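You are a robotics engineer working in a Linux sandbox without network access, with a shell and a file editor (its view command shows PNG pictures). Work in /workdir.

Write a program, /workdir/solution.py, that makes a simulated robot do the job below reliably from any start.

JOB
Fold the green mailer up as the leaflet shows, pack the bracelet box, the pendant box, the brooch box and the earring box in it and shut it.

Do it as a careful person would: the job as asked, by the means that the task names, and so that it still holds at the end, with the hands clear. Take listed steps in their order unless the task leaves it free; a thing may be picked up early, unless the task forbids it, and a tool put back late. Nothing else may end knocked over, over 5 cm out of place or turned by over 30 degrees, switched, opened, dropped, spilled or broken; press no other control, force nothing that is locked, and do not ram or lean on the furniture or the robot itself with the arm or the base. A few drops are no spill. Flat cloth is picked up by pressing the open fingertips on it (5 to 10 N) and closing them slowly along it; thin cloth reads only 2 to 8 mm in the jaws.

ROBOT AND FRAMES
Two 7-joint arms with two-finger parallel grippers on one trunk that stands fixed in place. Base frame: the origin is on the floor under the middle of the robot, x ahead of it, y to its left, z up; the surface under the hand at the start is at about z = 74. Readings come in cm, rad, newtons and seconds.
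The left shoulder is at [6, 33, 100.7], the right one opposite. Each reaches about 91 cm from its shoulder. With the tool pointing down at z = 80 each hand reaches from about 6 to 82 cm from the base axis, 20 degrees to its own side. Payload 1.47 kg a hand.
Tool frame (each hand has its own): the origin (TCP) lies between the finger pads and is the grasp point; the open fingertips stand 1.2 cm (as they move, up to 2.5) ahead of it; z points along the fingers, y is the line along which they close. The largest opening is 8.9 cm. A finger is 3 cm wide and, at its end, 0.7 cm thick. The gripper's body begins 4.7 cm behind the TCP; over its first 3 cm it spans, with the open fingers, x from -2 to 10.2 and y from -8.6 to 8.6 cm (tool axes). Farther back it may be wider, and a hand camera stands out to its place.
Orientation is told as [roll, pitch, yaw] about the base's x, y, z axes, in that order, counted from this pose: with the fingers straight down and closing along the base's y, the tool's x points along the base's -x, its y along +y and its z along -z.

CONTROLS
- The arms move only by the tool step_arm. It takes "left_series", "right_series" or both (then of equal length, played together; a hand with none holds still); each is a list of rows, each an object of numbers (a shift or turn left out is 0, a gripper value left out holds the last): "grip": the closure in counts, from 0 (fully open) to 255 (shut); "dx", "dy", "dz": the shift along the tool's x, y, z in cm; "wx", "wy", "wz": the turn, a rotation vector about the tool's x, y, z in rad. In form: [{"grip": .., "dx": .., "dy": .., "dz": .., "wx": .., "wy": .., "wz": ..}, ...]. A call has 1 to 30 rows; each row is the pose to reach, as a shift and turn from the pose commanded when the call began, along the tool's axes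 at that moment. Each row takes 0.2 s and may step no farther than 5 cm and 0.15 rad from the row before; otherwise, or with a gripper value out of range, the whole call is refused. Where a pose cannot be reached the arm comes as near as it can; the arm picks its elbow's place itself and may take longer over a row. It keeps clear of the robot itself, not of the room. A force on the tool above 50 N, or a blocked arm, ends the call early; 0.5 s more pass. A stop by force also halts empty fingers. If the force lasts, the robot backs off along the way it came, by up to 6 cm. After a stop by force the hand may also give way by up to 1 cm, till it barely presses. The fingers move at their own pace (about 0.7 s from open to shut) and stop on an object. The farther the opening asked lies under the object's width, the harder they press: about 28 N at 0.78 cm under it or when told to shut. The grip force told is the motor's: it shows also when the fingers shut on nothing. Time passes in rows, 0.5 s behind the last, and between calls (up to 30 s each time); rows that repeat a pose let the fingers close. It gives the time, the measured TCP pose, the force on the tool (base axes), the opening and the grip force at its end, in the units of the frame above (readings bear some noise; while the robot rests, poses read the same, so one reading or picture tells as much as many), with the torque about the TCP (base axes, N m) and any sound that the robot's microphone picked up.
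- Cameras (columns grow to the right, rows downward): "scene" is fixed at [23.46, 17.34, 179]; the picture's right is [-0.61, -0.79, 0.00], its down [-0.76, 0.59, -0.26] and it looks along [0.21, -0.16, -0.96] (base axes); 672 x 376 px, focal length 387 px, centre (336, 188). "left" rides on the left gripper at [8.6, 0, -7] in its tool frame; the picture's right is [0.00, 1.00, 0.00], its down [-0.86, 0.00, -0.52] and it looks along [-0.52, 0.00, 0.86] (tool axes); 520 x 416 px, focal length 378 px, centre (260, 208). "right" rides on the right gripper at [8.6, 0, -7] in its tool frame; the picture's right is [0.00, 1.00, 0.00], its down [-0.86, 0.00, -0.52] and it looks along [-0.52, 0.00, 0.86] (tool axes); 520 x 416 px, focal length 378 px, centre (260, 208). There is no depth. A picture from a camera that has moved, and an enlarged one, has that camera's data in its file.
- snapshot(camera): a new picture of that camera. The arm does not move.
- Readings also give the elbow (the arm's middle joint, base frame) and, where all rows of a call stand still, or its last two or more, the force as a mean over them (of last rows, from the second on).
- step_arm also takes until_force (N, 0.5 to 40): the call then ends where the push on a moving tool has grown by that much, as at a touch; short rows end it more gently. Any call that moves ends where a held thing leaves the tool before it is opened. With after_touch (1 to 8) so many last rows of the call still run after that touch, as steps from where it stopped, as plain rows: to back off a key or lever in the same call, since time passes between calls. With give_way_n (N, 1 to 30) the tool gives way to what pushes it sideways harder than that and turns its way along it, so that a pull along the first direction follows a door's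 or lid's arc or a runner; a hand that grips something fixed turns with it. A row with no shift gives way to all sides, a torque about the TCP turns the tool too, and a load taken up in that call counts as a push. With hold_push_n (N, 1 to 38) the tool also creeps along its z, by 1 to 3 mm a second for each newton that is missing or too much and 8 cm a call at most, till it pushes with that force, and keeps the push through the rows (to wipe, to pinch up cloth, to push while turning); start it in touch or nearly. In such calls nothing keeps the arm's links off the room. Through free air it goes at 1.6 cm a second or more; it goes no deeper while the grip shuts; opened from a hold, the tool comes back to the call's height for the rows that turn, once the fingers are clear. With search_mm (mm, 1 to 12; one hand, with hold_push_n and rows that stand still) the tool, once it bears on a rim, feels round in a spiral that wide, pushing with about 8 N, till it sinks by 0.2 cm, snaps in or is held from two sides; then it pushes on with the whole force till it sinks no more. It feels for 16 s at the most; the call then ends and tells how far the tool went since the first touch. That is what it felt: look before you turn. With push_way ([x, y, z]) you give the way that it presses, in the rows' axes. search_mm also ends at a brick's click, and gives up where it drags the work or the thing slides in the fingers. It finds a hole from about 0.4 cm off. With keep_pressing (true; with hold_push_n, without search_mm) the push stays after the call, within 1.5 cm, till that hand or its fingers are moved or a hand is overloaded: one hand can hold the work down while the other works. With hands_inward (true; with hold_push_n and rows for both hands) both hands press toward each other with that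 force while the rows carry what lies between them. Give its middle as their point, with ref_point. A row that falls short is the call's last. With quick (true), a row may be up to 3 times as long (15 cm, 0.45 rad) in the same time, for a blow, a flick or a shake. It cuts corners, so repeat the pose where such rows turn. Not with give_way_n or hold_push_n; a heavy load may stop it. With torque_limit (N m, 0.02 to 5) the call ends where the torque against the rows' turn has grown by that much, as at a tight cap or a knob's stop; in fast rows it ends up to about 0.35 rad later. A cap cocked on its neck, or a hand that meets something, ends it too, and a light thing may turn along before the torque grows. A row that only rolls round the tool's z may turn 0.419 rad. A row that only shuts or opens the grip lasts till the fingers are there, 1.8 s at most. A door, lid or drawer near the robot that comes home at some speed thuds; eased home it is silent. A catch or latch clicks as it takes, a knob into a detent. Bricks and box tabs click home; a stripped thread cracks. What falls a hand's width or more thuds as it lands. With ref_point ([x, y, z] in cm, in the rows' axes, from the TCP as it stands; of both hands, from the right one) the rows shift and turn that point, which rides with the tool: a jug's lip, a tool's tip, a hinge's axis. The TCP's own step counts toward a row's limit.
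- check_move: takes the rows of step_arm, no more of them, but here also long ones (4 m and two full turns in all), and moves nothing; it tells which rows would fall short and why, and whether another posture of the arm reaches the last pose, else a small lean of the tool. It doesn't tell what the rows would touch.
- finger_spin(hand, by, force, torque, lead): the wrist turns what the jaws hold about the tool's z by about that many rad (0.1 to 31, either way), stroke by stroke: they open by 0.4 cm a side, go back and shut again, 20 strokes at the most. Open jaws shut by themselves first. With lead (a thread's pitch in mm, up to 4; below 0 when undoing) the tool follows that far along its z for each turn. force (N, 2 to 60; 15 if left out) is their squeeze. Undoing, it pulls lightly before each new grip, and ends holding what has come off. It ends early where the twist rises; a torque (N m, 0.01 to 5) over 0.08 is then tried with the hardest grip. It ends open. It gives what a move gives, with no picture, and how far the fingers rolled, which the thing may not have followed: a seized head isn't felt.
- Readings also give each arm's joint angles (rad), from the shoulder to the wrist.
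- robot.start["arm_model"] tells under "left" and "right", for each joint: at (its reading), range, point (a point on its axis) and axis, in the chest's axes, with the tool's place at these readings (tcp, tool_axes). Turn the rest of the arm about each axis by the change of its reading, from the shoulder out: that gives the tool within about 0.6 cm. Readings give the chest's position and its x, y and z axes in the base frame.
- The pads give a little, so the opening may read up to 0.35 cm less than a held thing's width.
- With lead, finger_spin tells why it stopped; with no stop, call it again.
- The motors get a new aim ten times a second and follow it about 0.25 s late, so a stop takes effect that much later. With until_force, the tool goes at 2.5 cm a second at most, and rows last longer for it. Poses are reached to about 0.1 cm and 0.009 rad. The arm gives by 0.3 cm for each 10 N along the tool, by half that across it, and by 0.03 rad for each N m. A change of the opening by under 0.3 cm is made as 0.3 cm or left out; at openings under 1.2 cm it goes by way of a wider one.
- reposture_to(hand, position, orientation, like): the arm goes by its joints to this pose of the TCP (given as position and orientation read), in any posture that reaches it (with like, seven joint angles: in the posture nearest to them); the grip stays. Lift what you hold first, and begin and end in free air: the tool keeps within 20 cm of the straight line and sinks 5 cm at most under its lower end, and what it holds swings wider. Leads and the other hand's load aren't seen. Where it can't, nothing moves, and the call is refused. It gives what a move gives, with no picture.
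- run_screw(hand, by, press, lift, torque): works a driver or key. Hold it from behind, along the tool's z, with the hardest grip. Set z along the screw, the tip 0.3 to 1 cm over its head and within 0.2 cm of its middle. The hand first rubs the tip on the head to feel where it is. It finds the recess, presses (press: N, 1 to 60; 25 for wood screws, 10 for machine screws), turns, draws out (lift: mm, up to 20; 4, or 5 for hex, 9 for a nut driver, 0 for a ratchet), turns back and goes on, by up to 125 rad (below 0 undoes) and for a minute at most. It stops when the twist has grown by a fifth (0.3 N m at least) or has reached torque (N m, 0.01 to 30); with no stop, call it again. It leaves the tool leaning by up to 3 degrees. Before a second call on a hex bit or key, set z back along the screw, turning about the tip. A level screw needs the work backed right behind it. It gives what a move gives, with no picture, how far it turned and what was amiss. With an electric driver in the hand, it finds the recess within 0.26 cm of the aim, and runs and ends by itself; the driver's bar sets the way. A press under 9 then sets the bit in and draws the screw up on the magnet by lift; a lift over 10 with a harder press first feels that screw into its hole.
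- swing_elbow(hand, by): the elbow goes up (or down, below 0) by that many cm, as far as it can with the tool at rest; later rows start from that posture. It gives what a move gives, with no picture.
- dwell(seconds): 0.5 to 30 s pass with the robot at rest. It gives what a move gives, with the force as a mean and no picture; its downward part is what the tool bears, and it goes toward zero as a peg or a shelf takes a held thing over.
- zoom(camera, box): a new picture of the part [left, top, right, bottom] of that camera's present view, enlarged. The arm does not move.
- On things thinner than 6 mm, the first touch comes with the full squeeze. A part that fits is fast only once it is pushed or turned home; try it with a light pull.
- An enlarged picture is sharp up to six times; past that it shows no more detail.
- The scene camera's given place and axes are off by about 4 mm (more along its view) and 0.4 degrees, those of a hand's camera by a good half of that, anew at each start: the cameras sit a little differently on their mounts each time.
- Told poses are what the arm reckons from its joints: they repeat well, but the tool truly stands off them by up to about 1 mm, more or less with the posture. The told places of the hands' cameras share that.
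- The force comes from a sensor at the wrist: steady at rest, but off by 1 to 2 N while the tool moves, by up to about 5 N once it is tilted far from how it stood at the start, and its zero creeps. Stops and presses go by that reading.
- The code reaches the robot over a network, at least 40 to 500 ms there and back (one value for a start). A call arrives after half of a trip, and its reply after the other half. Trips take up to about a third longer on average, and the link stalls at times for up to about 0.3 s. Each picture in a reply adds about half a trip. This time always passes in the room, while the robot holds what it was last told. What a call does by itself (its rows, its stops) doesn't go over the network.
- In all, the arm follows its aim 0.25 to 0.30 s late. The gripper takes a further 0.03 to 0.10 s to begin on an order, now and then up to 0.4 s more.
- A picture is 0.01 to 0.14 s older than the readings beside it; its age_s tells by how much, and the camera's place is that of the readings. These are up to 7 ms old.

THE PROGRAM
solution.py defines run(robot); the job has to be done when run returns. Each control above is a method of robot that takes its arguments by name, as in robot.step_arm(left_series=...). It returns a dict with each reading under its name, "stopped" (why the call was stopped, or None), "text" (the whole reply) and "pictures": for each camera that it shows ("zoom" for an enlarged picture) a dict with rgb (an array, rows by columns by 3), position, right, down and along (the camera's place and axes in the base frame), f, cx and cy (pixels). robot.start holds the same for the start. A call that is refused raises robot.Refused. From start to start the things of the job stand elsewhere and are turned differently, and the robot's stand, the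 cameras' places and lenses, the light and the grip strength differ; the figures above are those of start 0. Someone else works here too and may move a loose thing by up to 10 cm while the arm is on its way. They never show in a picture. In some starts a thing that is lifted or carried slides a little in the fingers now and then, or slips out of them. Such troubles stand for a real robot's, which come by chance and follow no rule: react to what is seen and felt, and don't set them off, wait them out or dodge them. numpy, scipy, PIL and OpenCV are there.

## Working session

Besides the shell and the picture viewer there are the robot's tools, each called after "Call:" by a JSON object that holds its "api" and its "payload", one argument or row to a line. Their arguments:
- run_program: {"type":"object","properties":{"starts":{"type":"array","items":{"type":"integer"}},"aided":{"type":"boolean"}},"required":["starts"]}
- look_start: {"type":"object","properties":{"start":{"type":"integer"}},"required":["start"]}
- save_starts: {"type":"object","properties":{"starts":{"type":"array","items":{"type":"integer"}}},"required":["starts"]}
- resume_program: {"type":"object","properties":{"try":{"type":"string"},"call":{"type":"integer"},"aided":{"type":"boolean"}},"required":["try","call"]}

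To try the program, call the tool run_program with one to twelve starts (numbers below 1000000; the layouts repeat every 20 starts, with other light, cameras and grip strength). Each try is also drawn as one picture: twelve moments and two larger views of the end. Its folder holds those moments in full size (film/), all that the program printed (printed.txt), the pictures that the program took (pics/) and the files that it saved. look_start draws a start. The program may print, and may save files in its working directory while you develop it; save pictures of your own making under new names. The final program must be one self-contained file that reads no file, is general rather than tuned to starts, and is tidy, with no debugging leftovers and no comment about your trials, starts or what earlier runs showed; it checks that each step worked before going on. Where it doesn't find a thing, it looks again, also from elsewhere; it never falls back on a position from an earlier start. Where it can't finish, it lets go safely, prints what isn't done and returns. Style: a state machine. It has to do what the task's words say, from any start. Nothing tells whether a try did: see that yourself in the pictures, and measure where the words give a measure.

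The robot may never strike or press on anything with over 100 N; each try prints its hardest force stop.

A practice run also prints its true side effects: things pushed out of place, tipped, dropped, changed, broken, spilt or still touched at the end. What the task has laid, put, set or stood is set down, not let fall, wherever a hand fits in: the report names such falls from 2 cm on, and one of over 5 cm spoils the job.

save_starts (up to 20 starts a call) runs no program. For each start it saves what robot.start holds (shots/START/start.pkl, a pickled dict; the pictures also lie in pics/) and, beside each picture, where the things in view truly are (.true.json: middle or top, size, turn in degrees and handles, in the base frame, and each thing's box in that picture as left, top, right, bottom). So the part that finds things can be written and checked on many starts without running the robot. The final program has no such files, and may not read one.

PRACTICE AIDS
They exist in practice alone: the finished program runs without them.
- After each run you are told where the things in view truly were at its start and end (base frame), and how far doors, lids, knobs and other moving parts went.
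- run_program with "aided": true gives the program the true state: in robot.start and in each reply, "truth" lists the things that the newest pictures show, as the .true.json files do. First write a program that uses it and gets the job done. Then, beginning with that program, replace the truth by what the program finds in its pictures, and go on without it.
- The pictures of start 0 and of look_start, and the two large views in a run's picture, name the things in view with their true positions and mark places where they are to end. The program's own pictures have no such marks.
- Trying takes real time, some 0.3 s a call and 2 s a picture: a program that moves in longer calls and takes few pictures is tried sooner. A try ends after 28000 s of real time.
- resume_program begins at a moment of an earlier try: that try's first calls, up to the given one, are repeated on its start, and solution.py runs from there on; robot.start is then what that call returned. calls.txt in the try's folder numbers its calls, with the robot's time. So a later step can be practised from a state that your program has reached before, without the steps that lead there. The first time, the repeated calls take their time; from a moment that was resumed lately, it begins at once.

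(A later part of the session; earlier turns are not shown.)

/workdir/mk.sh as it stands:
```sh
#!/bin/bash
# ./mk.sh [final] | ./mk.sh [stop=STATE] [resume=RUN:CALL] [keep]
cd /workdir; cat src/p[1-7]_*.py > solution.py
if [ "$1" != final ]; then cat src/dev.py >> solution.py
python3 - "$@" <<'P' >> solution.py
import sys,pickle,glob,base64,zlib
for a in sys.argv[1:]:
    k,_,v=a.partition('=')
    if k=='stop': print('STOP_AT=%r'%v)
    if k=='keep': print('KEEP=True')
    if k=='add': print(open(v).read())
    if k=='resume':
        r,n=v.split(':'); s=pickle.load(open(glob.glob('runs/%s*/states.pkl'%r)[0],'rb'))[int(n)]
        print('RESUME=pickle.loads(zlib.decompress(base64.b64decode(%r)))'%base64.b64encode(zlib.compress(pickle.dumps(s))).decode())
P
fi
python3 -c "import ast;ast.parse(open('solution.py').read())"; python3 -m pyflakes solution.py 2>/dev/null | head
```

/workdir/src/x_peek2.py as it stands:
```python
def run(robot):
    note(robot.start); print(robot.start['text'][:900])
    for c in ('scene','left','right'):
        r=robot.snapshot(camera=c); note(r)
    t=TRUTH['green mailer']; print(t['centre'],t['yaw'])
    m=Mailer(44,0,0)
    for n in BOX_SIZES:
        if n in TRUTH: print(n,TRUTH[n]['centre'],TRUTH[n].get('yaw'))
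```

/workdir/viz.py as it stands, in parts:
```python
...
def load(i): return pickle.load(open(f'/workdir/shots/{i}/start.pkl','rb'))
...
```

View /tmp/a.png

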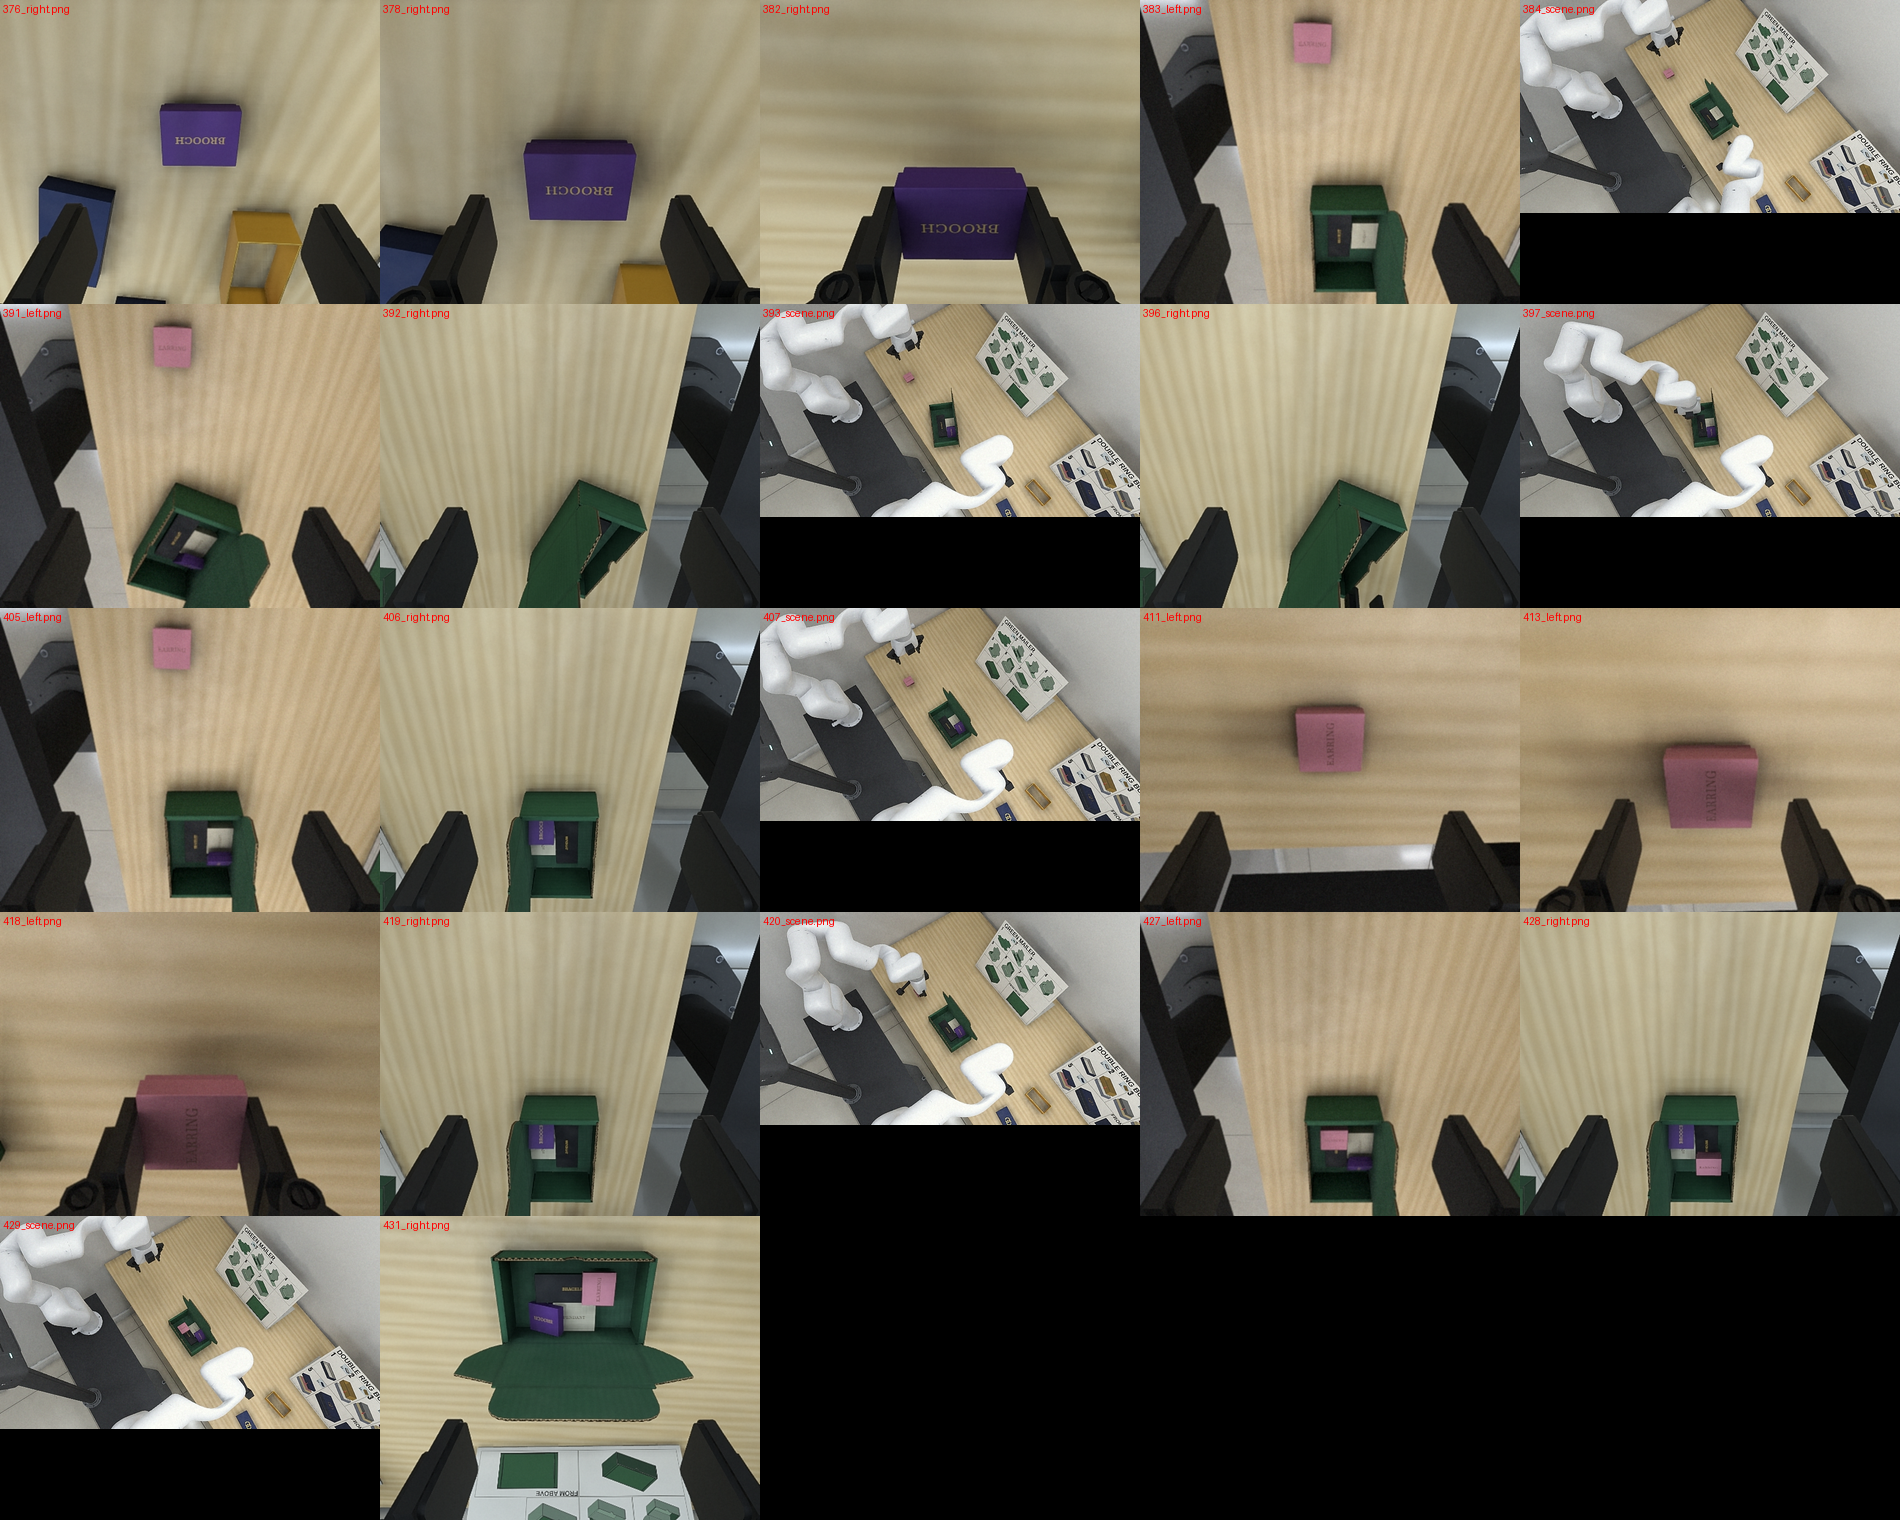

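```bash
cd /workdir && cat src/p3_sight.py | sed -n '/^class Sight/,$p'; python3 -c "
import json
print(json.load(open('runs/115_start153/pics/384_scene.json')))"; sed -n 335,365p runs/115_start153/calls.txt | tr '\n' ';'
```

```text
class Sight:
    """Finds the things of the job in the cameras' pictures."""

    # Places (x, y) and rolls of the left hand from which it looks about; the right hand's are their mirror images.
    OUTLOOKS = ((50, 24, 180), (44, 24, 0), (56, 32, 0), (42, 38, 180), (54, 14, 0))

    def __init__(self, rig):
        self.rig, self.table = rig, TableMap()
        self.cameras = {name: Camera(name) for name in LENS_PRIOR}
        self.latest, self.latest_reply = {}, None

    def views(self, *names):
        """The cameras' views; a picture is only taken anew once the robot has moved."""
        if self.latest_reply is not self.rig.reply:
            self.latest, self.latest_reply = {}, self.rig.reply
        for name in sorted(set(names or self.cameras) - set(self.latest)):
            self.latest[name] = View(self.cameras[name], self.rig.picture(name), self.rig)
        return [self.latest[name] for name in names or self.cameras]

    def views_from(self, outlook, hands=HANDS):
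        views, (x, y, roll) = [], outlook
        for hand in hands:
            courses = self.rig.courses(hand, [Pose((x, y * SIDE[hand], TABLE + 34), rot_z(roll) @ TOOL_DOWN, OPEN)])
            if courses and max(course.mark for course in courses) > -0.3:
                self.rig.reposture(hand, max(courses, key=lambda course: course.mark).start)
                views += self.views(hand)
                self.rig.reposture(hand, self.rig.rest[hand])
        return views

    def survey(self, outlooks):
        """Finds the flat mailer, learns the cameras' errors from it and maps the free table."""
        self.table = TableMap()
        for camera in self.cameras.values():
            camera.error = np.zeros(6)
        views = sum(map(self.views_from, self.OUTLOOKS[:outlooks]), []) + self.views()
        blank = self.table.find(Mailer(0, 0, 0), views, range(-180, 180, 6))
        if blank is None:
            raise Trouble("the flat mailer is not to be seen")
        blank = fit(fit(blank, views, shrinks=(4, 2)), views, cameras=list(self.cameras.values()), shrinks=(2, 1))
        if likeness(blank, views) < 0.92:
            raise Trouble("the pictures do not agree on where the mailer lies")
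        boxes = {name: self.box_in(name, views, SURE if outlooks < 4 else LIKELY) for name in BOX_SIZES}
        if not all(boxes.values()):
            raise Trouble("not all of the boxes are to be seen")
        self.table.note(views, [blank, *boxes.values()])
        return blank, boxes

    def box_in(self, name, views, least=LIKELY, edges=()):
        """A box as it lies flat or, if that suits the same patch clearly better, stands on one of some edges; or None."""
        flat, *standing = [self.table.find(box, views, range(0, 180, 10), least) for box in (Box(name), *map(Box(name).on_edge, edges))]
        boxes = [fit(box, [view for view in views if likeness(box, [view]) > 0.4], shrinks=(2, 1)) for box in (flat, *standing)
                 if box and np.linalg.norm(box.origin - (flat or box).origin) < 8]
        return min(boxes, key=lambda box: misfit_of(box, views) + 20 * box.stands, default=None)

    def find_box(self, name):
        """Looks for a box from where the hands are, then from elsewhere; seen aslant, a flat box may seem to stand."""
        views = self.views()
        box = self.box_in(name, views, SURE, (0, 1))
        for outlook in self.OUTLOOKS:
            if box is None or box.stands:
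                views += self.views_from(outlook)
                box = self.box_in(name, views, SURE, (0, 1))
        box = box or self.box_in(name, views, LIKELY, (0, 1))
        if box is None:
            raise Trouble(f"the {name} is not to be seen")
        return box

    def find_mailer(self, guess, groups, from_above=False):
        """The mailer, with the angles of some groups of creases measured anew."""
        views = self.views_from((guess.origin[0] - 3, -guess.origin[1], 0), ["right"]) if from_above else []
        views, creases = views + self.views(), list(dict.fromkeys(itertools.chain(*groups)))
        for outlook in (None, *self.OUTLOOKS[:2]):
            views += self.views_from(outlook) if outlook else []
            fits = [fit(search_creases(start, views, groups), views, creases) for start in {guess, search_place(guess, views)}]
            mailer = min(fits, key=lambda other: misfit_of(other, views))
            if likeness(mailer, views) > 0.84:
                return mailer
        raise Trouble("the mailer does not look as it should")

    def confirm(self, mailer, busy):
        """Makes sure, while one hand is busy, that the mailer still lies where it was seen."""
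        found = fit(mailer, self.views("scene", HAND[-SIDE[busy]]), shrinks=(8, 4))
        if np.linalg.norm(found.origin - mailer.origin) > 0.7 or abs(found.yaw - mailer.yaw) > 2.5:
            raise Trouble("the mailer has moved")

    def in_tray(self, name, mailer):
        """Whether a box shows inside the tray."""
        grid = np.stack(np.meshgrid(np.arange(-5.25, 5.5, 0.5), np.arange(-8.25, 8.5, 0.5), [2.8]), -1)[:, :, 0]
        areas = [view.sample(name, mailer.world(grid)).sum() / 4 for view in self.views()]
        return np.median(areas) > 0.36 * math.prod(BOX_SIZES[name])
{'position': [19.31, -36.39, 212.18], 'right': [0.8265, -0.5629, 0.0], 'down': [-0.5292, -0.777, -0.341], 'along': [0.192, 0.2819, -0.9401], 'f': 516.5, 'cx': 336.0, 'cy': 188.0, 'age_s': 0.033}
335 693.0 s snapshot;336 693.1 s snapshot;337 699.5 s reposture_to;338 701.5 s step_arm;339 702.5 s step_arm;340 702.5 s snapshot;341 704.3 s step_arm;342 704.3 s snapshot;343 706.0 s step_arm;344 707.4 s step_arm;345 712.0 s step_arm;346 712.0 s snapshot;347 712.2 s snapshot;348 712.3 s snapshot;349 715.6 s step_arm;350 719.1 s step_arm;351 720.1 s step_arm;352 721.6 s step_arm;353 723.4 s step_arm;354 728.7 s reposture_to;355 728.8 s snapshot;356 728.9 s snapshot;357 729.0 s snapshot;358 732.4 s reposture_to;359 734.4 s step_arm;360 734.4 s snapshot;361 734.5 s snapshot;362 736.7 s step_arm;363 737.7 s step_arm;364 739.7 s step_arm;365 740.7 s step_arm;
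```

```bash
cd /workdir && ./mk.sh add=src/x_peek2.py
```

```text
(no output)
```

Call:
{"api": "resume_program", "payload": {
  "try": "115_start153",
  "call": 349,
  "aided": true
}}

```text
start 153: the program ran to its end; ended at 716 s after 3 calls; force stops 0; side effects: sample brooch is still touched; picture: runs/122_start153/film.png
truly, at the start (base frame, cm): green mailer middle [43.3, -3.0, 74.1], turned -85.0 degrees; bracelet box middle [55.6, 29.5, 74.8], turned 41.0 degrees; green mailer inside top [43.7, -3.0, 74.3], turned -85.0 degrees; pendant box middle [77.2, -25.9, 74.8], turned 49.0 degrees; brooch box middle [50.8, -37.5, 74.8], turned -171.0 degrees; earring box middle [34.5, 28.8, 74.8], turned -2.0 degrees; green mailer left inner wall middle [41.5, 16.2, 74.1], turned to 0.0 degrees (shut 90.0, open 0.0); green mailer left wall top middle [41.8, 13.0, 74.1], turned to 0.0 degrees (shut 90.0, open 0.0); green mailer left outer wall middle [42.1, 9.7, 74.1], turned to -0.0 degrees (shut 90.0, open 0.0); green mailer right inner wall middle [45.1, -22.2, 74.1], turned to 0.0 degrees (shut 90.0, open 0.0); green mailer right wall top middle [44.8, -19.0, 74.1], turned to 0.0 degrees (shut 90.0, open 0.0); green mailer left back ear middle [50.6, 9.7, 74.1], turned to 0.0 degrees (shut 90.0, open 0.0); green mailer right outer wall middle [44.5, -15.7, 74.1], turned to -0.0 degrees (shut 90.0, open 0.0); green mailer right front ear middle [36.0, -15.7, 74.1], turned to -0.0 degrees (shut 90.0, open 0.0); green mailer left front ear middle [33.8, 8.1, 74.1], turned to -0.0 degrees (shut 90.0, open 0.0); green mailer right back ear middle [52.9, -14.1, 74.1], turned to 0.0 degrees (shut 90.0, open 0.0)
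truly, at the end (base frame, cm): green mailer middle [44.7, -0.1, 74.1], turned -90.0 degrees; bracelet box middle [43.6, 0.0, 75.1], turned 90.0 degrees; green mailer inside top [45.1, -0.1, 74.3], turned -90.0 degrees; pendant box middle [48.0, -0.1, 75.1], turned 90.0 degrees; brooch box middle [43.3, -3.2, 83.2], turned -90.0 degrees; earring box middle [40.0, 31.9, 74.8], turned -2.0 degrees; green mailer lid middle [50.4, -0.1, 85.5], turned to -0.7 degrees (shut 90.0, open 0.0); green mailer right wall top middle [44.7, -9.6, 80.0], turned to 93.3 degrees (shut 90.0, open 0.0); green mailer front wall middle [39.1, -0.1, 77.1], turned to 90.1 degrees (shut 90.0, open 0.0); green mailer right inner wall middle [44.7, -9.2, 77.1], turned to 86.0 degrees (shut 90.0, open 0.0); green mailer right lid wing middle [50.3, -11.0, 85.6], turned to 0.1 degrees (shut 90.0, open 0.0); green mailer right front ear middle [41.6, -9.6, 77.0], turned to 89.5 degrees (shut 90.0, open 0.0); green mailer right outer wall middle [44.7, -9.9, 77.1], turned to 89.5 degrees (shut 90.0, open 0.0); green mailer back wall middle [50.4, -0.1, 77.1], turned to 90.4 degrees (shut 90.0, open 0.0); green mailer tuck flap middle [50.3, -0.1, 93.6], turned to 1.0 degrees (shut 90.0, open 0.0); green mailer right back ear middle [47.8, -9.6, 76.9], turned to 89.5 degrees (shut 90.0, open 0.0)
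truly, parts that move: green mailer left inner wall turns from 90 (shut) to 0 (open) degrees: 0 at the start, 0 to 108.8 on the way, 87 at the end; green mailer left wall top turns from 90 (shut) to 0 (open) degrees: 0 at the start, 0 to 98.7 on the way, 92.3 at the end; green mailer left outer wall turns from 90 (shut) to 0 (open) degrees: -0 at the start, -0 to 90.5 on the way, 89.5 at the end; green mailer right inner wall turns from 90 (shut) to 0 (open) degrees: 0 at the start, 0 to 108.7 on the way, 86 at the end; green mailer right wall top turns from 90 (shut) to 0 (open) degrees: 0 at the start, -0.5 to 98.9 on the way, 93.3 at the end; green mailer left back ear turns from 90 (shut) to 0 (open) degrees: 0 at the start, -33.2 to 143.1 on the way, 89.5 at the end; green mailer right outer wall turns from 90 (shut) to 0 (open) degrees: -0 at the start, -0 to 90.5 on the way, 89.5 at the end; green mailer right front ear turns from 90 (shut) to 0 (open) degrees: -0 at the start, -25.6 to 153 on the way, 89.5 at the end
time_s: 715.6
left_position: [41.99, 29.05, 103.01]
left_orientation: [0.0, 0.004, -1.573]
left_ft_force: [-0.1, -0.4, 0.2]
left_torque: [0.04, -0.02, -0.01]
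left_gripper_width: 8.89
left_grip_force: 0.0
left_joint angles: [0.014, -0.398, 0.082, 2.248, 0.03, 1.29, 1.651]
left_elbow: [-0.51, 32.7, 129.7]
right_position: [43.21, -3.22, 85.22]
right_orientation: [-0.002, 0.0, -0.011]
right_ft_force: [0.0, -0.3, 0.1]
right_torque: [0.02, 0.01, -0.02]
right_gripper_width: 5.11
right_grip_force: 13.1
right_joint angles: [-0.457, 0.459, 1.201, 2.147, -0.559, 0.901, -2.056]
right_elbow: [21.41, -35.08, 126.08]
right joints allow a turn about the tool's z of: [5.411, -1.222]
chest position: [0.01, -0.0, 100.69]
chest axes: [[1.0, 0.0001, 0.0], [-0.0001, 1.0, 0.0], [0.0, 0.0, 1.0]]
[44.7, -0.1, 74.1] -90.0
bracelet box [43.6, 0.0, 75.1] 90.0
pendant box [48.0, -0.1, 75.1] 90.0
brooch box [43.3, -3.2, 83.2] -90.0
earring box [40.0, 31.9, 74.8] -2.0
```

Call:
{"api": "resume_program", "payload": {
  "try": "115_start153",
  "call": 352,
  "aided": true
}}

```text
start 153: the program ran to its end; ended at 722 s after 3 calls; force stops 0; side effects: none; picture: runs/123_start153/film.png
truly, at the start (base frame, cm): green mailer middle [43.3, -3.0, 74.1], turned -85.0 degrees; bracelet box middle [55.6, 29.5, 74.8], turned 41.0 degrees; green mailer inside top [43.7, -3.0, 74.3], turned -85.0 degrees; pendant box middle [77.2, -25.9, 74.8], turned 49.0 degrees; brooch box middle [50.8, -37.5, 74.8], turned -171.0 degrees; earring box middle [34.5, 28.8, 74.8], turned -2.0 degrees; green mailer left inner wall middle [41.5, 16.2, 74.1], turned to 0.0 degrees (shut 90.0, open 0.0); green mailer left wall top middle [41.8, 13.0, 74.1], turned to 0.0 degrees (shut 90.0, open 0.0); green mailer left outer wall middle [42.1, 9.7, 74.1], turned to -0.0 degrees (shut 90.0, open 0.0); green mailer right inner wall middle [45.1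, -22.2, 74.1], turned to 0.0 degrees (shut 90.0, open 0.0); green mailer right wall top middle [44.8, -19.0, 74.1], turned to 0.0 degrees (shut 90.0, open 0.0); green mailer left back ear middle [50.6, 9.7, 74.1], turned to 0.0 degrees (shut 90.0, open 0.0); green mailer right outer wall middle [44.5, -15.7, 74.1], turned to -0.0 degrees (shut 90.0, open 0.0); green mailer right front ear middle [36.0, -15.7, 74.1], turned to -0.0 degrees (shut 90.0, open 0.0); green mailer left front ear middle [33.8, 8.1, 74.1], turned to -0.0 degrees (shut 90.0, open 0.0); green mailer right back ear middle [52.9, -14.1, 74.1], turned to 0.0 degrees (shut 90.0, open 0.0)
truly, at the end (base frame, cm): green mailer middle [44.8, -0.1, 74.1], turned -90.0 degrees; bracelet box middle [43.6, 0.0, 75.1], turned 90.0 degrees; green mailer inside top [45.2, -0.1, 74.3], turned -90.0 degrees; pendant box middle [48.0, -0.1, 75.1], turned 90.0 degrees; brooch box middle [43.3, -3.2, 76.8], turned -90.0 degrees; earring box middle [40.0, 31.9, 74.8], turned -2.0 degrees; green mailer lid middle [50.4, -0.1, 85.5], turned to -0.7 degrees (shut 90.0, open 0.0); green mailer right wall top middle [44.7, -9.6, 80.0], turned to 93.3 degrees (shut 90.0, open 0.0); green mailer front wall middle [39.1, 0.0, 77.1], turned to 90.1 degrees (shut 90.0, open 0.0); green mailer right lid wing middle [50.4, -10.9, 85.6], turned to 0.1 degrees (shut 90.0, open 0.0); green mailer right inner wall middle [44.7, -9.2, 77.1], turned to 86.0 degrees (shut 90.0, open 0.0); green mailer tuck flap middle [50.4, -0.1, 93.6], turned to 1.0 degrees (shut 90.0, open 0.0); green mailer right front ear middle [41.6, -9.6, 77.0], turned to 89.5 degrees (shut 90.0, open 0.0); green mailer right outer wall middle [44.7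, -9.9, 77.1], turned to 89.5 degrees (shut 90.0, open 0.0); green mailer back wall middle [50.4, -0.1, 77.1], turned to 90.4 degrees (shut 90.0, open 0.0); green mailer right back ear middle [47.9, -9.6, 76.9], turned to 89.5 degrees (shut 90.0, open 0.0)
truly, parts that move: green mailer left inner wall turns from 90 (shut) to 0 (open) degrees: 0 at the start, 0 to 87 on the way, 87 at the end; green mailer left wall top turns from 90 (shut) to 0 (open) degrees: 0 at the start, 0 to 92.3 on the way, 92.3 at the end; green mailer left outer wall turns from 90 (shut) to 0 (open) degrees: -0 at the start, -0 to -0 on the way, -0 at the end; green mailer right inner wall turns from 90 (shut) to 0 (open) degrees: 0 at the start, 0 to 86 on the way, 86 at the end; green mailer right wall top turns from 90 (shut) to 0 (open) degrees: 0 at the start, 0 to 93.3 on the way, 93.3 at the end; green mailer left back ear turns from 90 (shut) to 0 (open) degrees: 0 at the start, 0 to 0 on the way, 0 at the end; green mailer right outer wall turns from 90 (shut) to 0 (open) degrees: -0 at the start, -0 to 89.5 on the way, 89.5 at the end; green mailer right front ear turns from 90 (shut) to 0 (open) degrees: -0 at the start, -0 to 89.5 on the way, 89.5 at the end
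time_s: 721.6
left_position: [42.0, 29.04, 103.0]
left_orientation: [0.0, 0.004, -1.573]
left_ft_force: [-0.1, -0.4, 0.3]
left_torque: [0.05, -0.01, -0.01]
left_gripper_width: 8.89
left_grip_force: 0.0
left_joint angles: [0.014, -0.396, 0.082, 2.248, 0.03, 1.29, 1.651]
left_elbow: [-0.51, 32.7, 129.7]
right_position: [43.23, -3.28, 85.87]
right_orientation: [-0.002, -0.002, -0.009]
right_ft_force: [-0.1, -0.4, -0.1]
right_torque: [0.04, 0.0, -0.02]
right_gripper_width: 5.66
right_grip_force: 0.0
right_joint angles: [-0.469, 0.44, 1.215, 2.147, -0.534, 0.906, -2.072]
right_elbow: [20.81, -34.98, 126.38]
right joints allow a turn about the tool's z of: [5.411, -1.222]
chest position: [0.01, -0.0, 100.69]
chest axes: [[1.0, 0.0, 0.0], [0.0, 1.0, 0.0], [0.0, 0.0, 1.0]]
[44.8, -0.1, 74.1] -90.0
bracelet box [43.6, 0.0, 75.1] 90.0
pendant box [48.0, -0.1, 75.1] 90.0
brooch box [43.3, -3.2, 76.8] -90.0
earring box [40.0, 31.9, 74.8] -2.0
```

Call:
{"api": "resume_program", "payload": {
  "try": "115_start153",
  "call": 353,
  "aided": true
}}

```text
start 153: the program ran to its end; ended at 724 s after 3 calls; force stops 0; side effects: none; picture: runs/124_start153/film.png
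truly, at the start (base frame, cm): green mailer middle [43.3, -3.0, 74.1], turned -85.0 degrees; bracelet box middle [55.6, 29.5, 74.8], turned 41.0 degrees; green mailer inside top [43.7, -3.0, 74.3], turned -85.0 degrees; pendant box middle [77.2, -25.9, 74.8], turned 49.0 degrees; brooch box middle [50.8, -37.5, 74.8], turned -171.0 degrees; earring box middle [34.5, 28.8, 74.8], turned -2.0 degrees; green mailer left inner wall middle [41.5, 16.2, 74.1], turned to 0.0 degrees (shut 90.0, open 0.0); green mailer left wall top middle [41.8, 13.0, 74.1], turned to 0.0 degrees (shut 90.0, open 0.0); green mailer left outer wall middle [42.1, 9.7, 74.1], turned to -0.0 degrees (shut 90.0, open 0.0); green mailer right inner wall middle [45.1, -22.2, 74.1], turned to 0.0 degrees (shut 90.0, open 0.0); green mailer right wall top middle [44.8, -19.0, 74.1], turned to 0.0 degrees (shut 90.0, open 0.0); green mailer left back ear middle [50.6, 9.7, 74.1], turned to 0.0 degrees (shut 90.0, open 0.0); green mailer right outer wall middle [44.5, -15.7, 74.1], turned to -0.0 degrees (shut 90.0, open 0.0); green mailer right front ear middle [36.0, -15.7, 74.1], turned to -0.0 degrees (shut 90.0, open 0.0); green mailer left front ear middle [33.8, 8.1, 74.1], turned to -0.0 degrees (shut 90.0, open 0.0); green mailer right back ear middle [52.9, -14.1, 74.1], turned to 0.0 degrees (shut 90.0, open 0.0)
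truly, at the end (base frame, cm): green mailer middle [44.8, -0.1, 74.1], turned -90.0 degrees; bracelet box middle [43.6, 0.0, 75.1], turned 90.0 degrees; green mailer inside top [45.2, -0.1, 74.3], turned -90.0 degrees; pendant box middle [48.0, -0.1, 75.1], turned 90.0 degrees; brooch box middle [43.3, -3.2, 76.8], turned -90.0 degrees; earring box middle [40.0, 31.9, 74.8], turned -2.0 degrees; green mailer tuck flap middle [50.4, -0.1, 93.6], turned to 1.0 degrees (shut 90.0, open 0.0); green mailer lid middle [50.4, -0.1, 85.5], turned to -0.7 degrees (shut 90.0, open 0.0); green mailer right lid wing middle [50.4, -10.9, 85.6], turned to 0.1 degrees (shut 90.0, open 0.0); green mailer right wall top middle [44.7, -9.6, 80.0], turned to 93.3 degrees (shut 90.0, open 0.0); green mailer left lid wing middle [50.5, 10.8, 85.6], turned to -1.4 degrees (shut 90.0, open 0.0); green mailer front wall middle [39.1, 0.0, 77.1], turned to 90.1 degrees (shut 90.0, open 0.0); green mailer left wall top middle [44.8, 9.5, 80.0], turned to 92.3 degrees (shut 90.0, open 0.0); green mailer right inner wall middle [44.7, -9.2, 77.1], turned to 86.0 degrees (shut 90.0, open 0.0); green mailer right outer wall middle [44.7, -9.9, 77.1], turned to 89.5 degrees (shut 90.0, open 0.0); green mailer right front ear middle [41.6, -9.6, 77.0], turned to 89.5 degrees (shut 90.0, open 0.0)
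truly, parts that move: green mailer left inner wall turns from 90 (shut) to 0 (open) degrees: 0 at the start, 0 to 87 on the way, 87 at the end; green mailer left wall top turns from 90 (shut) to 0 (open) degrees: 0 at the start, 0 to 92.3 on the way, 92.3 at the end; green mailer left outer wall turns from 90 (shut) to 0 (open) degrees: -0 at the start, -0 to -0 on the way, -0 at the end; green mailer right inner wall turns from 90 (shut) to 0 (open) degrees: 0 at the start, 0 to 86 on the way, 86 at the end; green mailer right wall top turns from 90 (shut) to 0 (open) degrees: 0 at the start, 0 to 93.3 on the way, 93.3 at the end; green mailer left back ear turns from 90 (shut) to 0 (open) degrees: 0 at the start, 0 to 0 on the way, 0 at the end; green mailer right outer wall turns from 90 (shut) to 0 (open) degrees: -0 at the start, -0 to 89.5 on the way, 89.5 at the end; green mailer right front ear turns from 90 (shut) to 0 (open) degrees: -0 at the start, -0 to 89.5 on the way, 89.5 at the end
time_s: 723.4
left_position: [41.99, 29.04, 103.0]
left_orientation: [0.0, 0.004, -1.573]
left_ft_force: [0.0, -0.5, 0.3]
left_torque: [0.05, 0.0, -0.01]
left_gripper_width: 8.89
left_grip_force: 0.0
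left_joint angles: [0.014, -0.396, 0.082, 2.248, 0.03, 1.29, 1.651]
left_elbow: [-0.51, 32.7, 129.7]
right_position: [43.32, -3.25, 100.99]
right_orientation: [-0.004, 0.005, -0.009]
right_ft_force: [0.0, -0.1, 0.2]
right_torque: [-0.02, -0.01, 0.0]
right_gripper_width: 8.85
right_grip_force: 0.0
right_joint angles: [-0.803, 0.265, 1.604, 1.901, -0.278, 1.269, -2.246]
right_elbow: [15.01, -34.78, 128.98]
right joints allow a turn about the tool's z of: [6.283, -1.396]
chest position: [0.01, -0.0, 100.69]
chest axes: [[1.0, 0.0, 0.0], [0.0, 1.0, 0.0], [0.0, 0.0, 1.0]]
[44.8, -0.1, 74.1] -90.0
bracelet box [43.6, 0.0, 75.1] 90.0
pendant box [48.0, -0.1, 75.1] 90.0
brooch box [43.3, -3.2, 76.8] -90.0
earring box [40.0, 31.9, 74.8] -2.0
```

```bash
cd /workdir && ./mk.sh final; cat src/p1_geometry.py | sed -n '1,330p'
```

```text
import collections
import contextlib
import copy
import enum
import itertools
import math
import re

import cv2
import numpy as np
from scipy import ndimage
from scipy.optimize import least_squares
from scipy.spatial.transform import Rotation

# ----------------------------------------------------------------------------- geometry

HANDS = ("left", "right")
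SIDE = {"left": 1, "right": -1}
HAND = {1: "left", -1: "right"}
TOOL_DOWN = np.diag([-1.0, 1.0, -1.0])
UP = np.array([0.0, 0.0, 1.0])
TABLE = 74.0


def vec(*values):
    return np.array(values, float)


def unit(v):
    return v / np.linalg.norm(v)


def sin(degrees):
    return math.sin(math.radians(degrees))


def cos(degrees):
    return math.cos(math.radians(degrees))


def wrap(degrees, period=360.0):
    return (degrees + period / 2) % period - period / 2


def turn_about(axis, radians):
    x, y, z = axis
    k = np.array([[0, -z, y], [z, 0, -x], [-y, x, 0]])
    return np.eye(3) + math.sin(radians) * k + (1 - math.cos(radians)) * k @ k


def rot_x(degrees):
    return turn_about((1, 0, 0), math.radians(degrees))


def rot_y(degrees):
    return turn_about((0, 1, 0), math.radians(degrees))


def rot_z(degrees):
    return turn_about((0, 0, 1), math.radians(degrees))


def heading(axes):
    return math.degrees(math.atan2(axes[1, 0], axes[0, 0]))


def rotvec(matrix):
    return cv2.Rodrigues(np.ascontiguousarray(matrix))[0].ravel()


def from_rotvec(vector):
    return cv2.Rodrigues(np.asarray(vector, float))[0]


class Pose:
    """A place of the TCP, the tool's axes, and the grip in counts."""

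    def __init__(self, p, axes, grip):
        self.p, self.axes, self.grip = np.asarray(p, float), axes, grip

    def moved(self, shift):
        return Pose(self.p + shift, self.axes, self.grip)

    def with_grip(self, grip):
        return Pose(self.p, self.axes, grip)

    def point(self, local):
        return self.p + self.axes @ local

    def towards(self, other, part):
        turn = from_rotvec(rotvec(self.axes.T @ other.axes) * part)
        return Pose(self.p + (other.p - self.p) * part, self.axes @ turn, other.grip)

    def upright(self):
        """The tool's axes after the least turn that points it straight down."""
        axis = np.cross(self.axes[:, 2], -UP)
        length = np.linalg.norm(axis)
        return self.axes if length < 1e-6 else turn_about(axis / length, math.atan2(length, -self.axes[2, 2])) @ self.axes

    def gap(self, other):
        return np.linalg.norm(other.p - self.p), np.linalg.norm(rotvec(self.axes.T @ other.axes))


def in_steps(path, step, turn):
    """A path of poses with further ones put in between."""
    poses = [path[0]]
    for a, b in zip(path, path[1:]):
        count = max(1, math.ceil(max(np.array(a.gap(b)) / (step, turn))))
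        poses += [a.towards(b, (k + 1) / count) for k in range(count)]
    return poses


# ----------------------------------------------------------------------------- the gripper

OPEN, SHUT = 0, 255
LINK, LINK_OPEN, LINK_SWING = 5.5, math.radians(40.15), 0.85


def link_angle(grip):
    return LINK_OPEN - LINK_SWING * grip / SHUT


def opening(grip):
    return max(0.0, 2 * (0.9 + LINK * math.sin(link_angle(grip))))


def grip_for(width):
    angle = math.asin((min(max(width, 0.0), 8.89) / 2 - 0.9) / LINK)
    return min(SHUT, max(OPEN, (LINK_OPEN - angle) / LINK_SWING * SHUT))


def tip_ahead(grip):
    return LINK * math.cos(link_angle(grip)) - 3.0


def pad_edge(grip, finger):
    """The end of one pad in the tool frame; finger 0 is the middle between the two."""
    return vec(0, finger * opening(grip) / 2, tip_ahead(grip))


def bar(a, b, half_x, half_across):
    """A box from a to b, both (y, z) in the tool frame."""
    a, b = vec(0, *a), vec(0, *b)
    along = unit(b - a)
    axes = np.column_stack([vec(1, 0, 0), np.cross(along, vec(1, 0, 0)), along])
    return (a + b) / 2, axes, vec(half_x, half_across, np.linalg.norm(b - a) / 2)


class HandShape:
    """The gripper, its camera and the arm's last link as boxes in the tool frame."""

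    _made = {}

    @classmethod
    def at(cls, grip):
        key = int(round(grip / 5))
        if key not in cls._made:
            cls._made[key] = cls(key * 5)
        return cls._made[key]

    def __init__(self, grip):
        pad, tip, swing = opening(grip) / 2, tip_ahead(grip), link_angle(grip) + 0.454
        knee = 3.5 + 4.9 * math.sin(swing), -9.1 + 4.9 * math.cos(swing)
        fingers, rest = [], []
        for s in (1, -1):
            fingers += [bar((s * (pad + 0.35), tip - 4), (s * (pad + 0.35), tip), 1.6, 0.35),
                        bar((s * (pad + 1.0), tip - 4.6), (s * (pad + 1.0), tip - 0.8), 0.8, 0.3)]
            rest += [bar((s * (pad + 0.7), tip - 4.2), (s * (pad + 2.9), tip - 6.4), 1.5, 0.65),
                     bar((s * 2.0, -7.6), (s * (pad + 1.3), tip - 4.3), 1.5, 0.7),
                     bar((s * (pad + 2.6), tip - 6.1), (s * knee[0], knee[1]), 0.8, 0.7),
                     bar((s * 3.5, -9.1), (s * (knee[0] + 0.3), knee[1] + 0.2), 0.8, 0.8)]
        rest += [bar((0, -7.5), (0, -4.7), 2.4, 5.0), bar((0, -11), (0, -7.5), 3.1, 5.0),
                 (vec(-4.4, 0, -9.7), np.eye(3), vec(1.2, 1.6, 1.9)),
                 (vec(9.4, 0, -8.3), rot_y(-31), vec(1.6, 1.6, 1.6)),
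                 (vec(6.0, 0, -11.3), rot_y(-31), vec(3.5, 0.7, 0.7))]
        for angle in (0, 45):
            rest += [(vec(0, 0, -13.5), rot_z(angle), vec(3.4, 3.4, 2.5)),
                     (vec(0, 0, -22.5), rot_z(angle), vec(3.5, 3.5, 6.5))]
        boxes = fingers + rest
        self.fingers = len(fingers)
        self.centres, self.axes, self.halves = (np.array(part) for part in zip(*boxes))
        signs = np.array(list(itertools.product((-1, 1), repeat=3)))
        self.corners = np.array([centre + signs * half @ axes.T for centre, axes, half in boxes])
        self.outline = []
        for centre, axes, half in boxes:
            ticks = [np.linspace(-h, h, int(h / 1.1) + 2) for h in half]
            grid = np.stack(np.meshgrid(*ticks), -1).reshape(-1, 3)
            self.outline.append(centre + grid[(np.abs(grid) > half - 1e-6).any(1)] @ axes.T)
        self.finger_points = np.vstack(self.outline[:self.fingers])
        self.body_points = np.vstack(self.outline[self.fingers:])
        self.points = np.vstack(self.outline)

    def distances(self, local):
        """How far each point lies from each box (rows: boxes)."""
        over = np.abs((local[None] - self.centres[:, None]) @ self.axes) - self.halves[:, None]
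        return np.linalg.norm(np.maximum(over, 0), axis=2) + np.minimum(over.max(2), 0)


def hand_gap(pose, points, fingers=True):
    """The least distance between a hand and some points."""
    shape = HandShape.at(pose.grip)
    local = (points - pose.p) @ pose.axes
    local = local[(np.abs(local[:, 1]) < 13) & (local[:, 0] > -9) & (local[:, 0] < 16) & (local[:, 2] < 7)]
    if not len(local):
        return 4.0
    return min(4.0, shape.distances(local)[0 if fingers else shape.fingers:].min())


def hand_points(pose, fingers=True):
    shape = HandShape.at(pose.grip)
    return pose.p + (shape.points if fingers else shape.body_points) @ pose.axes.T


# ----------------------------------------------------------------------------- the arms

class ArmModel:
    """Kinematics of one arm, from the joint axes that the robot tells."""

    def __init__(self, side, told, chest, chest_axes):
        turn = np.array(chest_axes, float).T
        self.side, self.home = side, np.array(told["at"])
        self.low, self.high = np.array(told["range"]).T
        self.points = np.array(told["point"]) @ turn.T + chest
        self.axes = np.array([unit(turn @ a) for a in told["axis"]])
        self.tcp = turn @ told["tcp"] + chest
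        self.tool = Rotation.from_matrix(turn @ np.array(told["tool_axes"]).T).as_matrix()
        self.skews = np.array([[[0, -z, y], [z, 0, -x], [-y, x, 0]] for x, y, z in self.axes])
        self.squares = self.skews @ self.skews

    def forward(self, joints):
        """The TCP, the tool's axes, and each joint's point and axis."""
        change = (joints - self.home)[:, None, None]
        turns = np.eye(3) + np.sin(change) * self.skews + (1 - np.cos(change)) * self.squares
        turn, shift = np.eye(3), np.zeros(3)
        points, axes = np.empty((7, 3)), np.empty((7, 3))
        for i in range(7):
            points[i], axes[i] = turn @ self.points[i] + shift, turn @ self.axes[i]
            turn = turn @ turns[i]
            shift = points[i] - turn @ self.points[i]
        return turn @ self.tcp + shift, turn @ self.tool, points, axes

    def seeds(self, pose, joints):
        """Postures to start a search from: the arm swung toward the pose, the wrist rolled either way."""
        joints = joints.copy()
        there, here = pose.point(vec(0, 0, -25)) - self.points[1], self.forward(joints)[0] - self.points[1]
        joints[0] += (math.atan2(there[1], there[0]) - math.atan2(here[1], here[0])) * self.axes[0, 2]
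        _, tool, _, axes = self.forward(joints)
        turn = tool.T @ pose.axes
        roll = joints[6] + math.atan2(turn[1, 0] - turn[0, 1], turn[0, 0] + turn[1, 1]) * (axes[6] @ tool[:, 2])
        rolls = [r for r in roll + 2 * math.pi * np.arange(-1, 2) if abs(r) < 3.9]
        return [np.append(joints[:6], np.clip(r, self.low[6] + 0.1, self.high[6] - 0.1)) for r in rolls]

    def solve(self, pose, joints, rounds=25):
        """The joint angles near the given ones that reach a pose, or None."""
        joints = np.array(joints, float)
        for _ in range(rounds):
            tcp, tool, points, axes = self.forward(joints)
            miss = np.concatenate([(pose.p - tcp) / 25, rotvec(pose.axes @ tool.T)])
            if np.abs(miss).max() < 2e-3:
                return joints
            jacobian = np.vstack([np.cross(axes, tcp - points).T / 25, axes.T])
            stuck = (joints <= self.low + 0.061) | (joints >= self.high - 0.061)
            jacobian[:, stuck & (np.sign(jacobian.T @ miss) == np.sign(joints - (self.low + self.high) / 2))] = 0
            step = jacobian.T @ np.linalg.solve(jacobian @ jacobian.T + 1e-3 * np.eye(6), miss)
            joints = np.clip(joints + step * min(1.0, 0.5 / np.abs(step).max(initial=1e-9)),
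                             self.low + 0.06, self.high - 0.06)
        return None

    def swivels(self, pose, joints, steps=7):
        """The postures that reach the same pose with the elbow swung to either side."""
        found = [joints]
        for way in (1, -1):
            now, last = joints, None
            for _ in range(steps):
                tcp, _, points, axes = self.forward(now)
                idle = np.linalg.svd(np.vstack([np.cross(axes, tcp - points).T / 25, axes.T]))[2][-1]
                last = idle * (way if last is None else np.sign(idle @ last))
                now = self.solve(pose, np.clip(now + 0.4 * last, self.low, self.high))
                if now is None:
                    break
                found.append(now)
        return found

    def follow(self, poses, joints):
        """The joint angles along poses, as the robot would pick them; or None."""
        found = []
        for pose in poses:
            joints = self.solve(pose, joints)
            if joints is None:
                return None
            found.append(joints)
        return np.array(found)

    def balls(self, joints):
        """Centres of spheres (see BALL_RADII) that cover the arm from its foot on, then the hand."""
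        tcp, tool, points, axes = self.forward(joints)
        _, shoulder, upper, elbow, _, wrist, _ = points
        _, shoulder_out, down, elbow_out, back, wrist_out, _ = axes * self.side
        return np.vstack([
            shoulder - UP * 22, shoulder - UP * 11, shoulder, shoulder - shoulder_out * 7.5, (shoulder + upper) / 2 - shoulder_out * 3,
            upper + down * 4, elbow - elbow_out * 2, elbow + elbow_out * 3.5, elbow + elbow_out * 8, wrist + back * 29 + elbow_out * 6.5,
            wrist + back * 26, wrist + back * 18, wrist + back * 12 + wrist_out * 3, wrist + back * 6 + wrist_out * 6,
            wrist - wrist_out * 2.5, wrist + wrist_out * 4.5, tcp - tool[:, 2] * 25, tcp - tool[:, 2] * 17,
            tcp + HAND_BALLS @ tool.T])


HAND_BALLS = np.array([(9.4, 0, -8.5), (5, 0, -11), (0, 0, -10), (0, 5.5, -6.5), (0, -5.5, -6.5)])
BALL_RADII = vec(6.5, 6.5, 6.5, 5, 6.5, 5.5, 5, 5, 4.3, 4.5, 5, 5, 4, 3.5, 4.5, 4.8, 5, 4.2, 3.5, 2.5, 5, 3, 3)
AT_SHOULDER, AT_ELBOW, FROM_WRIST, ARM_BALLS = slice(0, 5), slice(5, 10), slice(14, None), 18


# ----------------------------------------------------------------------------- the mailer

CARD = 0.3
WALL_X, WALL_Y, WALL_H = 5.65, 9.83, 5.9
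LID, LID_HINGE = 10.96, 6.04


def mirrored(half):
    return half + [(x, -y) for x, y in reversed(half)]


def blank_panels():
    """Each panel's parent, a point of its crease, the crease's axis and its outline when flat."""
    notch = [(-10.49 - 1.08 * (1 - cos(a)), 1.08 * sin(a)) for a in (15, 45, 70, 90)]
    ear = [(5.95, 9.49), (5.95, 14.2), (6.4, 14.72), (9.7, 14.72), (11.1, 12.2), (11.3, 9.49)]
    wing = [(11.8, 8.72), (11.95, 9.6), (12.3, 10.3), (12.95, 11.2), (14.0, 12.2), (16.45, 13.72),
            (20.05, 13.72), (21.95, 8.72)]
    tuck = [(22.5, 8.24)] + [(25.57 + 2.3 * sin(a), 5.94 + 2.3 * cos(a)) for a in (0, 22, 45, 68, 90)]
    panels = {
```

```bash
cd /workdir && cat off.py | head -40; cat sim.py | head -70; ls t2*.py t3*.py
```

```text
exec(open('/workdir/viz.py').read())
import glob
exec(''.join(open(f).read() for f in sorted(glob.glob('/workdir/src/p[2-7]_*.py'))))
np.set_printoptions(precision=2, suppress=True, linewidth=200)
class FR:
    Refused=KeyError
    def __init__(s,i): s.start=load(i)
def rig_of(i): return Rig(FR(i))
def hh(a,b): return min(hand_gap(a,hand_points(b)),hand_gap(b,hand_points(a)))
def thing_from(s): return s and (Mailer(s[1],s[2],s[4]).folded(s[5]) if s[0]=='mailer' else Box(s[0],s[1:4],s[4]))
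def job_of(run,n=None):
    d=glob.glob('/workdir/runs/'+(run[:-1] if run[-1]=='/' else run+'*'))[0]; S=pickle.load(open(d+'/states.pkl','rb')); s=S[max(k for k in S if n is None or k<=n)]
    r=FR(int(d.split('start')[1])%20); r.start['arm_model']=s['arms']; j=Job(r); j.dir=d
    j.folder.mailer=thing_from(s['mailer']); j.packer.boxes={n:thing_from(b) for n,b in s['boxes'].items()}
    for n,c in j.sight.cameras.items(): c.error,c.wood=s['cams'][n]
    j.sight.table.free=np.unpackbits(s['free'])[:170*250].reshape(170,250)>0; j.sight.table.bare=np.unpackbits(s.get('bare',s['free']))[:170*250].reshape(170,250)>0; j.done=s['done']; j.overfold=s['overfold']; j.flat_place,j.bench=map(thing_from,s['places'])
    for h in HANDS: j.rig.reply[h+'_joint angles']=list(j.rig.rest[h])
    return j
def views_from_file(j,name):
    V=[]; keep=j.rig.reply
    for d in pickle.load(open(j.dir+'/'+name,'rb')):
        j.rig.reply=d['reply']; v=View(j.sight.cameras[d['cam']],d['pic'],j.rig); v.rgb=d['pic']['rgb']; v.n=d['n']; V.append(v)
    j.rig.reply=keep
    return V
def overlay(v,thing,size=(520,416)):
    im=v.rgb.copy()
    for rim,_ in thing.sheets(): cv2.polylines(im,[np.round(v.project(rim)*16).astype(np.int32)],True,(255,0,0),1,cv2.LINE_AA,4)
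    return cv2.resize(im,size)
Job.robot=property(lambda s: s.rig.robot)
# kinematic stand-in for the robot: checks planning and clearances offline
exec(open('/workdir/off.py').read())
import sys,time
WALL={0:64,1:69,2:49,3:49,4:54,5:54,6:59,7:54,8:74,9:64,10:59,11:69,12:59,13:54,14:49,15:59,16:54,17:49,18:54,19:59}
class Fake:
    class Refused(Exception): pass
    def __init__(s,i):
        s.start=load(i); s.arms=arms_of(s.start); s.q={h:np.array(s.start[h+'_joint angles']) for h in HANDS}; s.g={h:0 for h in HANDS}; s.wall=WALL[i]
        s.aim={h:Pose(*s.arms[h].forward(s.q[h])[:2],0) for h in HANDS}; s.reset(); s.n=0; s.start={**s.start,**s.reply('')}; s.tall=None
    def reset(s): s.out=(-99,); s.gap=(99,); s.lim=(9,); s.leaf=(99,)
    def where(s):
        f=sys._getframe(); n=[]
        while f: n.append(f.f_code.co_name); f=f.f_back
        return [k for k in n if k not in ('where','watch','step_arm','reposture_to','call','move','go','shift','push','grip','reposture')][0]
    def watch(s):
        B={h:s.arms[h].balls(s.q[h]) for h in HANDS}; y=B['left'][:,1]+BALL_RADII
        if y.max()>s.out[0]: s.out=(round(float(y.max()),1),int(y.argmax()),s.where())
        g=np.linalg.norm(B['left'][:,None]-B['right'],axis=2)-BALL_RADII[:,None]-BALL_RADII; g[ARM_BALLS:,ARM_BALLS:]=99
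        if g.min()<s.gap[0]: s.gap=(round(float(g.min()),1),s.where())
        for h in HANDS:
            a=s.arms[h]; l=np.minimum(s.q[h]-a.low,a.high-s.q[h])
            if l.min()<s.lim[0]: s.lim=(round(float(l.min()),2),h[0],int(l.argmin())+1,s.where())
    def reply(s,text):
        r={'stopped':None,'text':text+' click','time_s':0}
        for h in HANDS:
            p,R,_,_=s.arms[h].forward(s.q[h]); r.update({h+'_position':p,h+'_orientation':Rotation.from_matrix(R@TOOL_DOWN).as_euler('xyz'),h+'_ft_force':[0,0,0],h+'_torque':[0,0,0],h+'_grip_force':9,h+'_gripper_width':opening(s.g[h]),h+'_joint angles':s.q[h]})
        return r
    def step_arm(s,**a):
        text=''; start=dict(s.aim); s.n+=1
        for k in range(max(len(a.get(h+'_series',[])) for h in HANDS)):
            for h in HANDS:
                if h+'_series' in a:
                    r=a[h+'_series'][k]; o=start[h]; s.g[h]=r['grip']
                    s.aim[h]=Pose(o.point(vec(r['dx'],r['dy'],r['dz'])),o.axes@from_rotvec((r['wx'],r['wy'],r['wz'])),0)
                    q=s.arms[h].solve(s.aim[h],s.q[h])
                    if q is None: text='out of reach'; print('   SHORT',h,s.where())
                    else: s.q[h]=q
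            s.watch()
            if text: break
        if text: s.aim={h:Pose(*s.arms[h].forward(s.q[h])[:2],0) for h in HANDS}
        return s.reply(text)
    def reposture_to(s,hand,position,orientation,like):
        s.n+=1
        for q in np.linspace(s.q[hand],like,12): s.q[hand]=q; s.watch()
        s.aim[hand]=Pose(*s.arms[hand].forward(q)[:2],0); return s.reply('')
Folder.pinch=lambda s,hand,*a: s.rig.grip(hand,SHUT)
Packer.check_hold=lambda *a: None
Packer.slide_in_hand=lambda *a: np.zeros(3)
Sight.views=lambda *a: []
Sight.confirm=lambda *a: None
MARKS=[]
_choose=Rig.choose
def choose(rig,options,paths_of,*a):
    marks=[]; plan=rig.plan
    def p(paths): r=plan(paths); marks.append(round(float(r[0]),1)); return r
    rig.plan=p
    try: return _choose(rig,options,paths_of,*a)
    finally:
        del rig.plan
        if marks: MARKS.append(marks)
Rig.choose=choose
def step(j,name,f,*a,show=True):
    r=j.robot; r.reset(); MARKS.clear(); t=time.time(); res=None
    try: res=f(*a)
    except Trouble as e: print('   !!',name,e); j.let_go(); res='fail'
    bad=r.out[0]>r.wall-0.7 or r.gap[0]<-1
    if show or bad: print('%s %-12s'%('**' if bad else '  ',name),'out',*r.out,*(['gap',*r.gap] if r.gap[0]<2 else []),*(['lim',*r.lim] if r.lim[0]<.12 else []),'marks',*[('%s@%d'%(max(m),np.argmax(m))) for m in MARKS],'%.0fs'%(time.time()-t))
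    return res
def folding(j,bench):
    f=j.folder; f.mailer=bench.folded({'back':30,'front':35})
t2.py
t20.py
t21.py
t22.py
t23.py
t24.py
t25.py
t26.py
t27.py
t28.py
t29.py
t3.py
t30.py
t31.py
t32.py
t33.py
```

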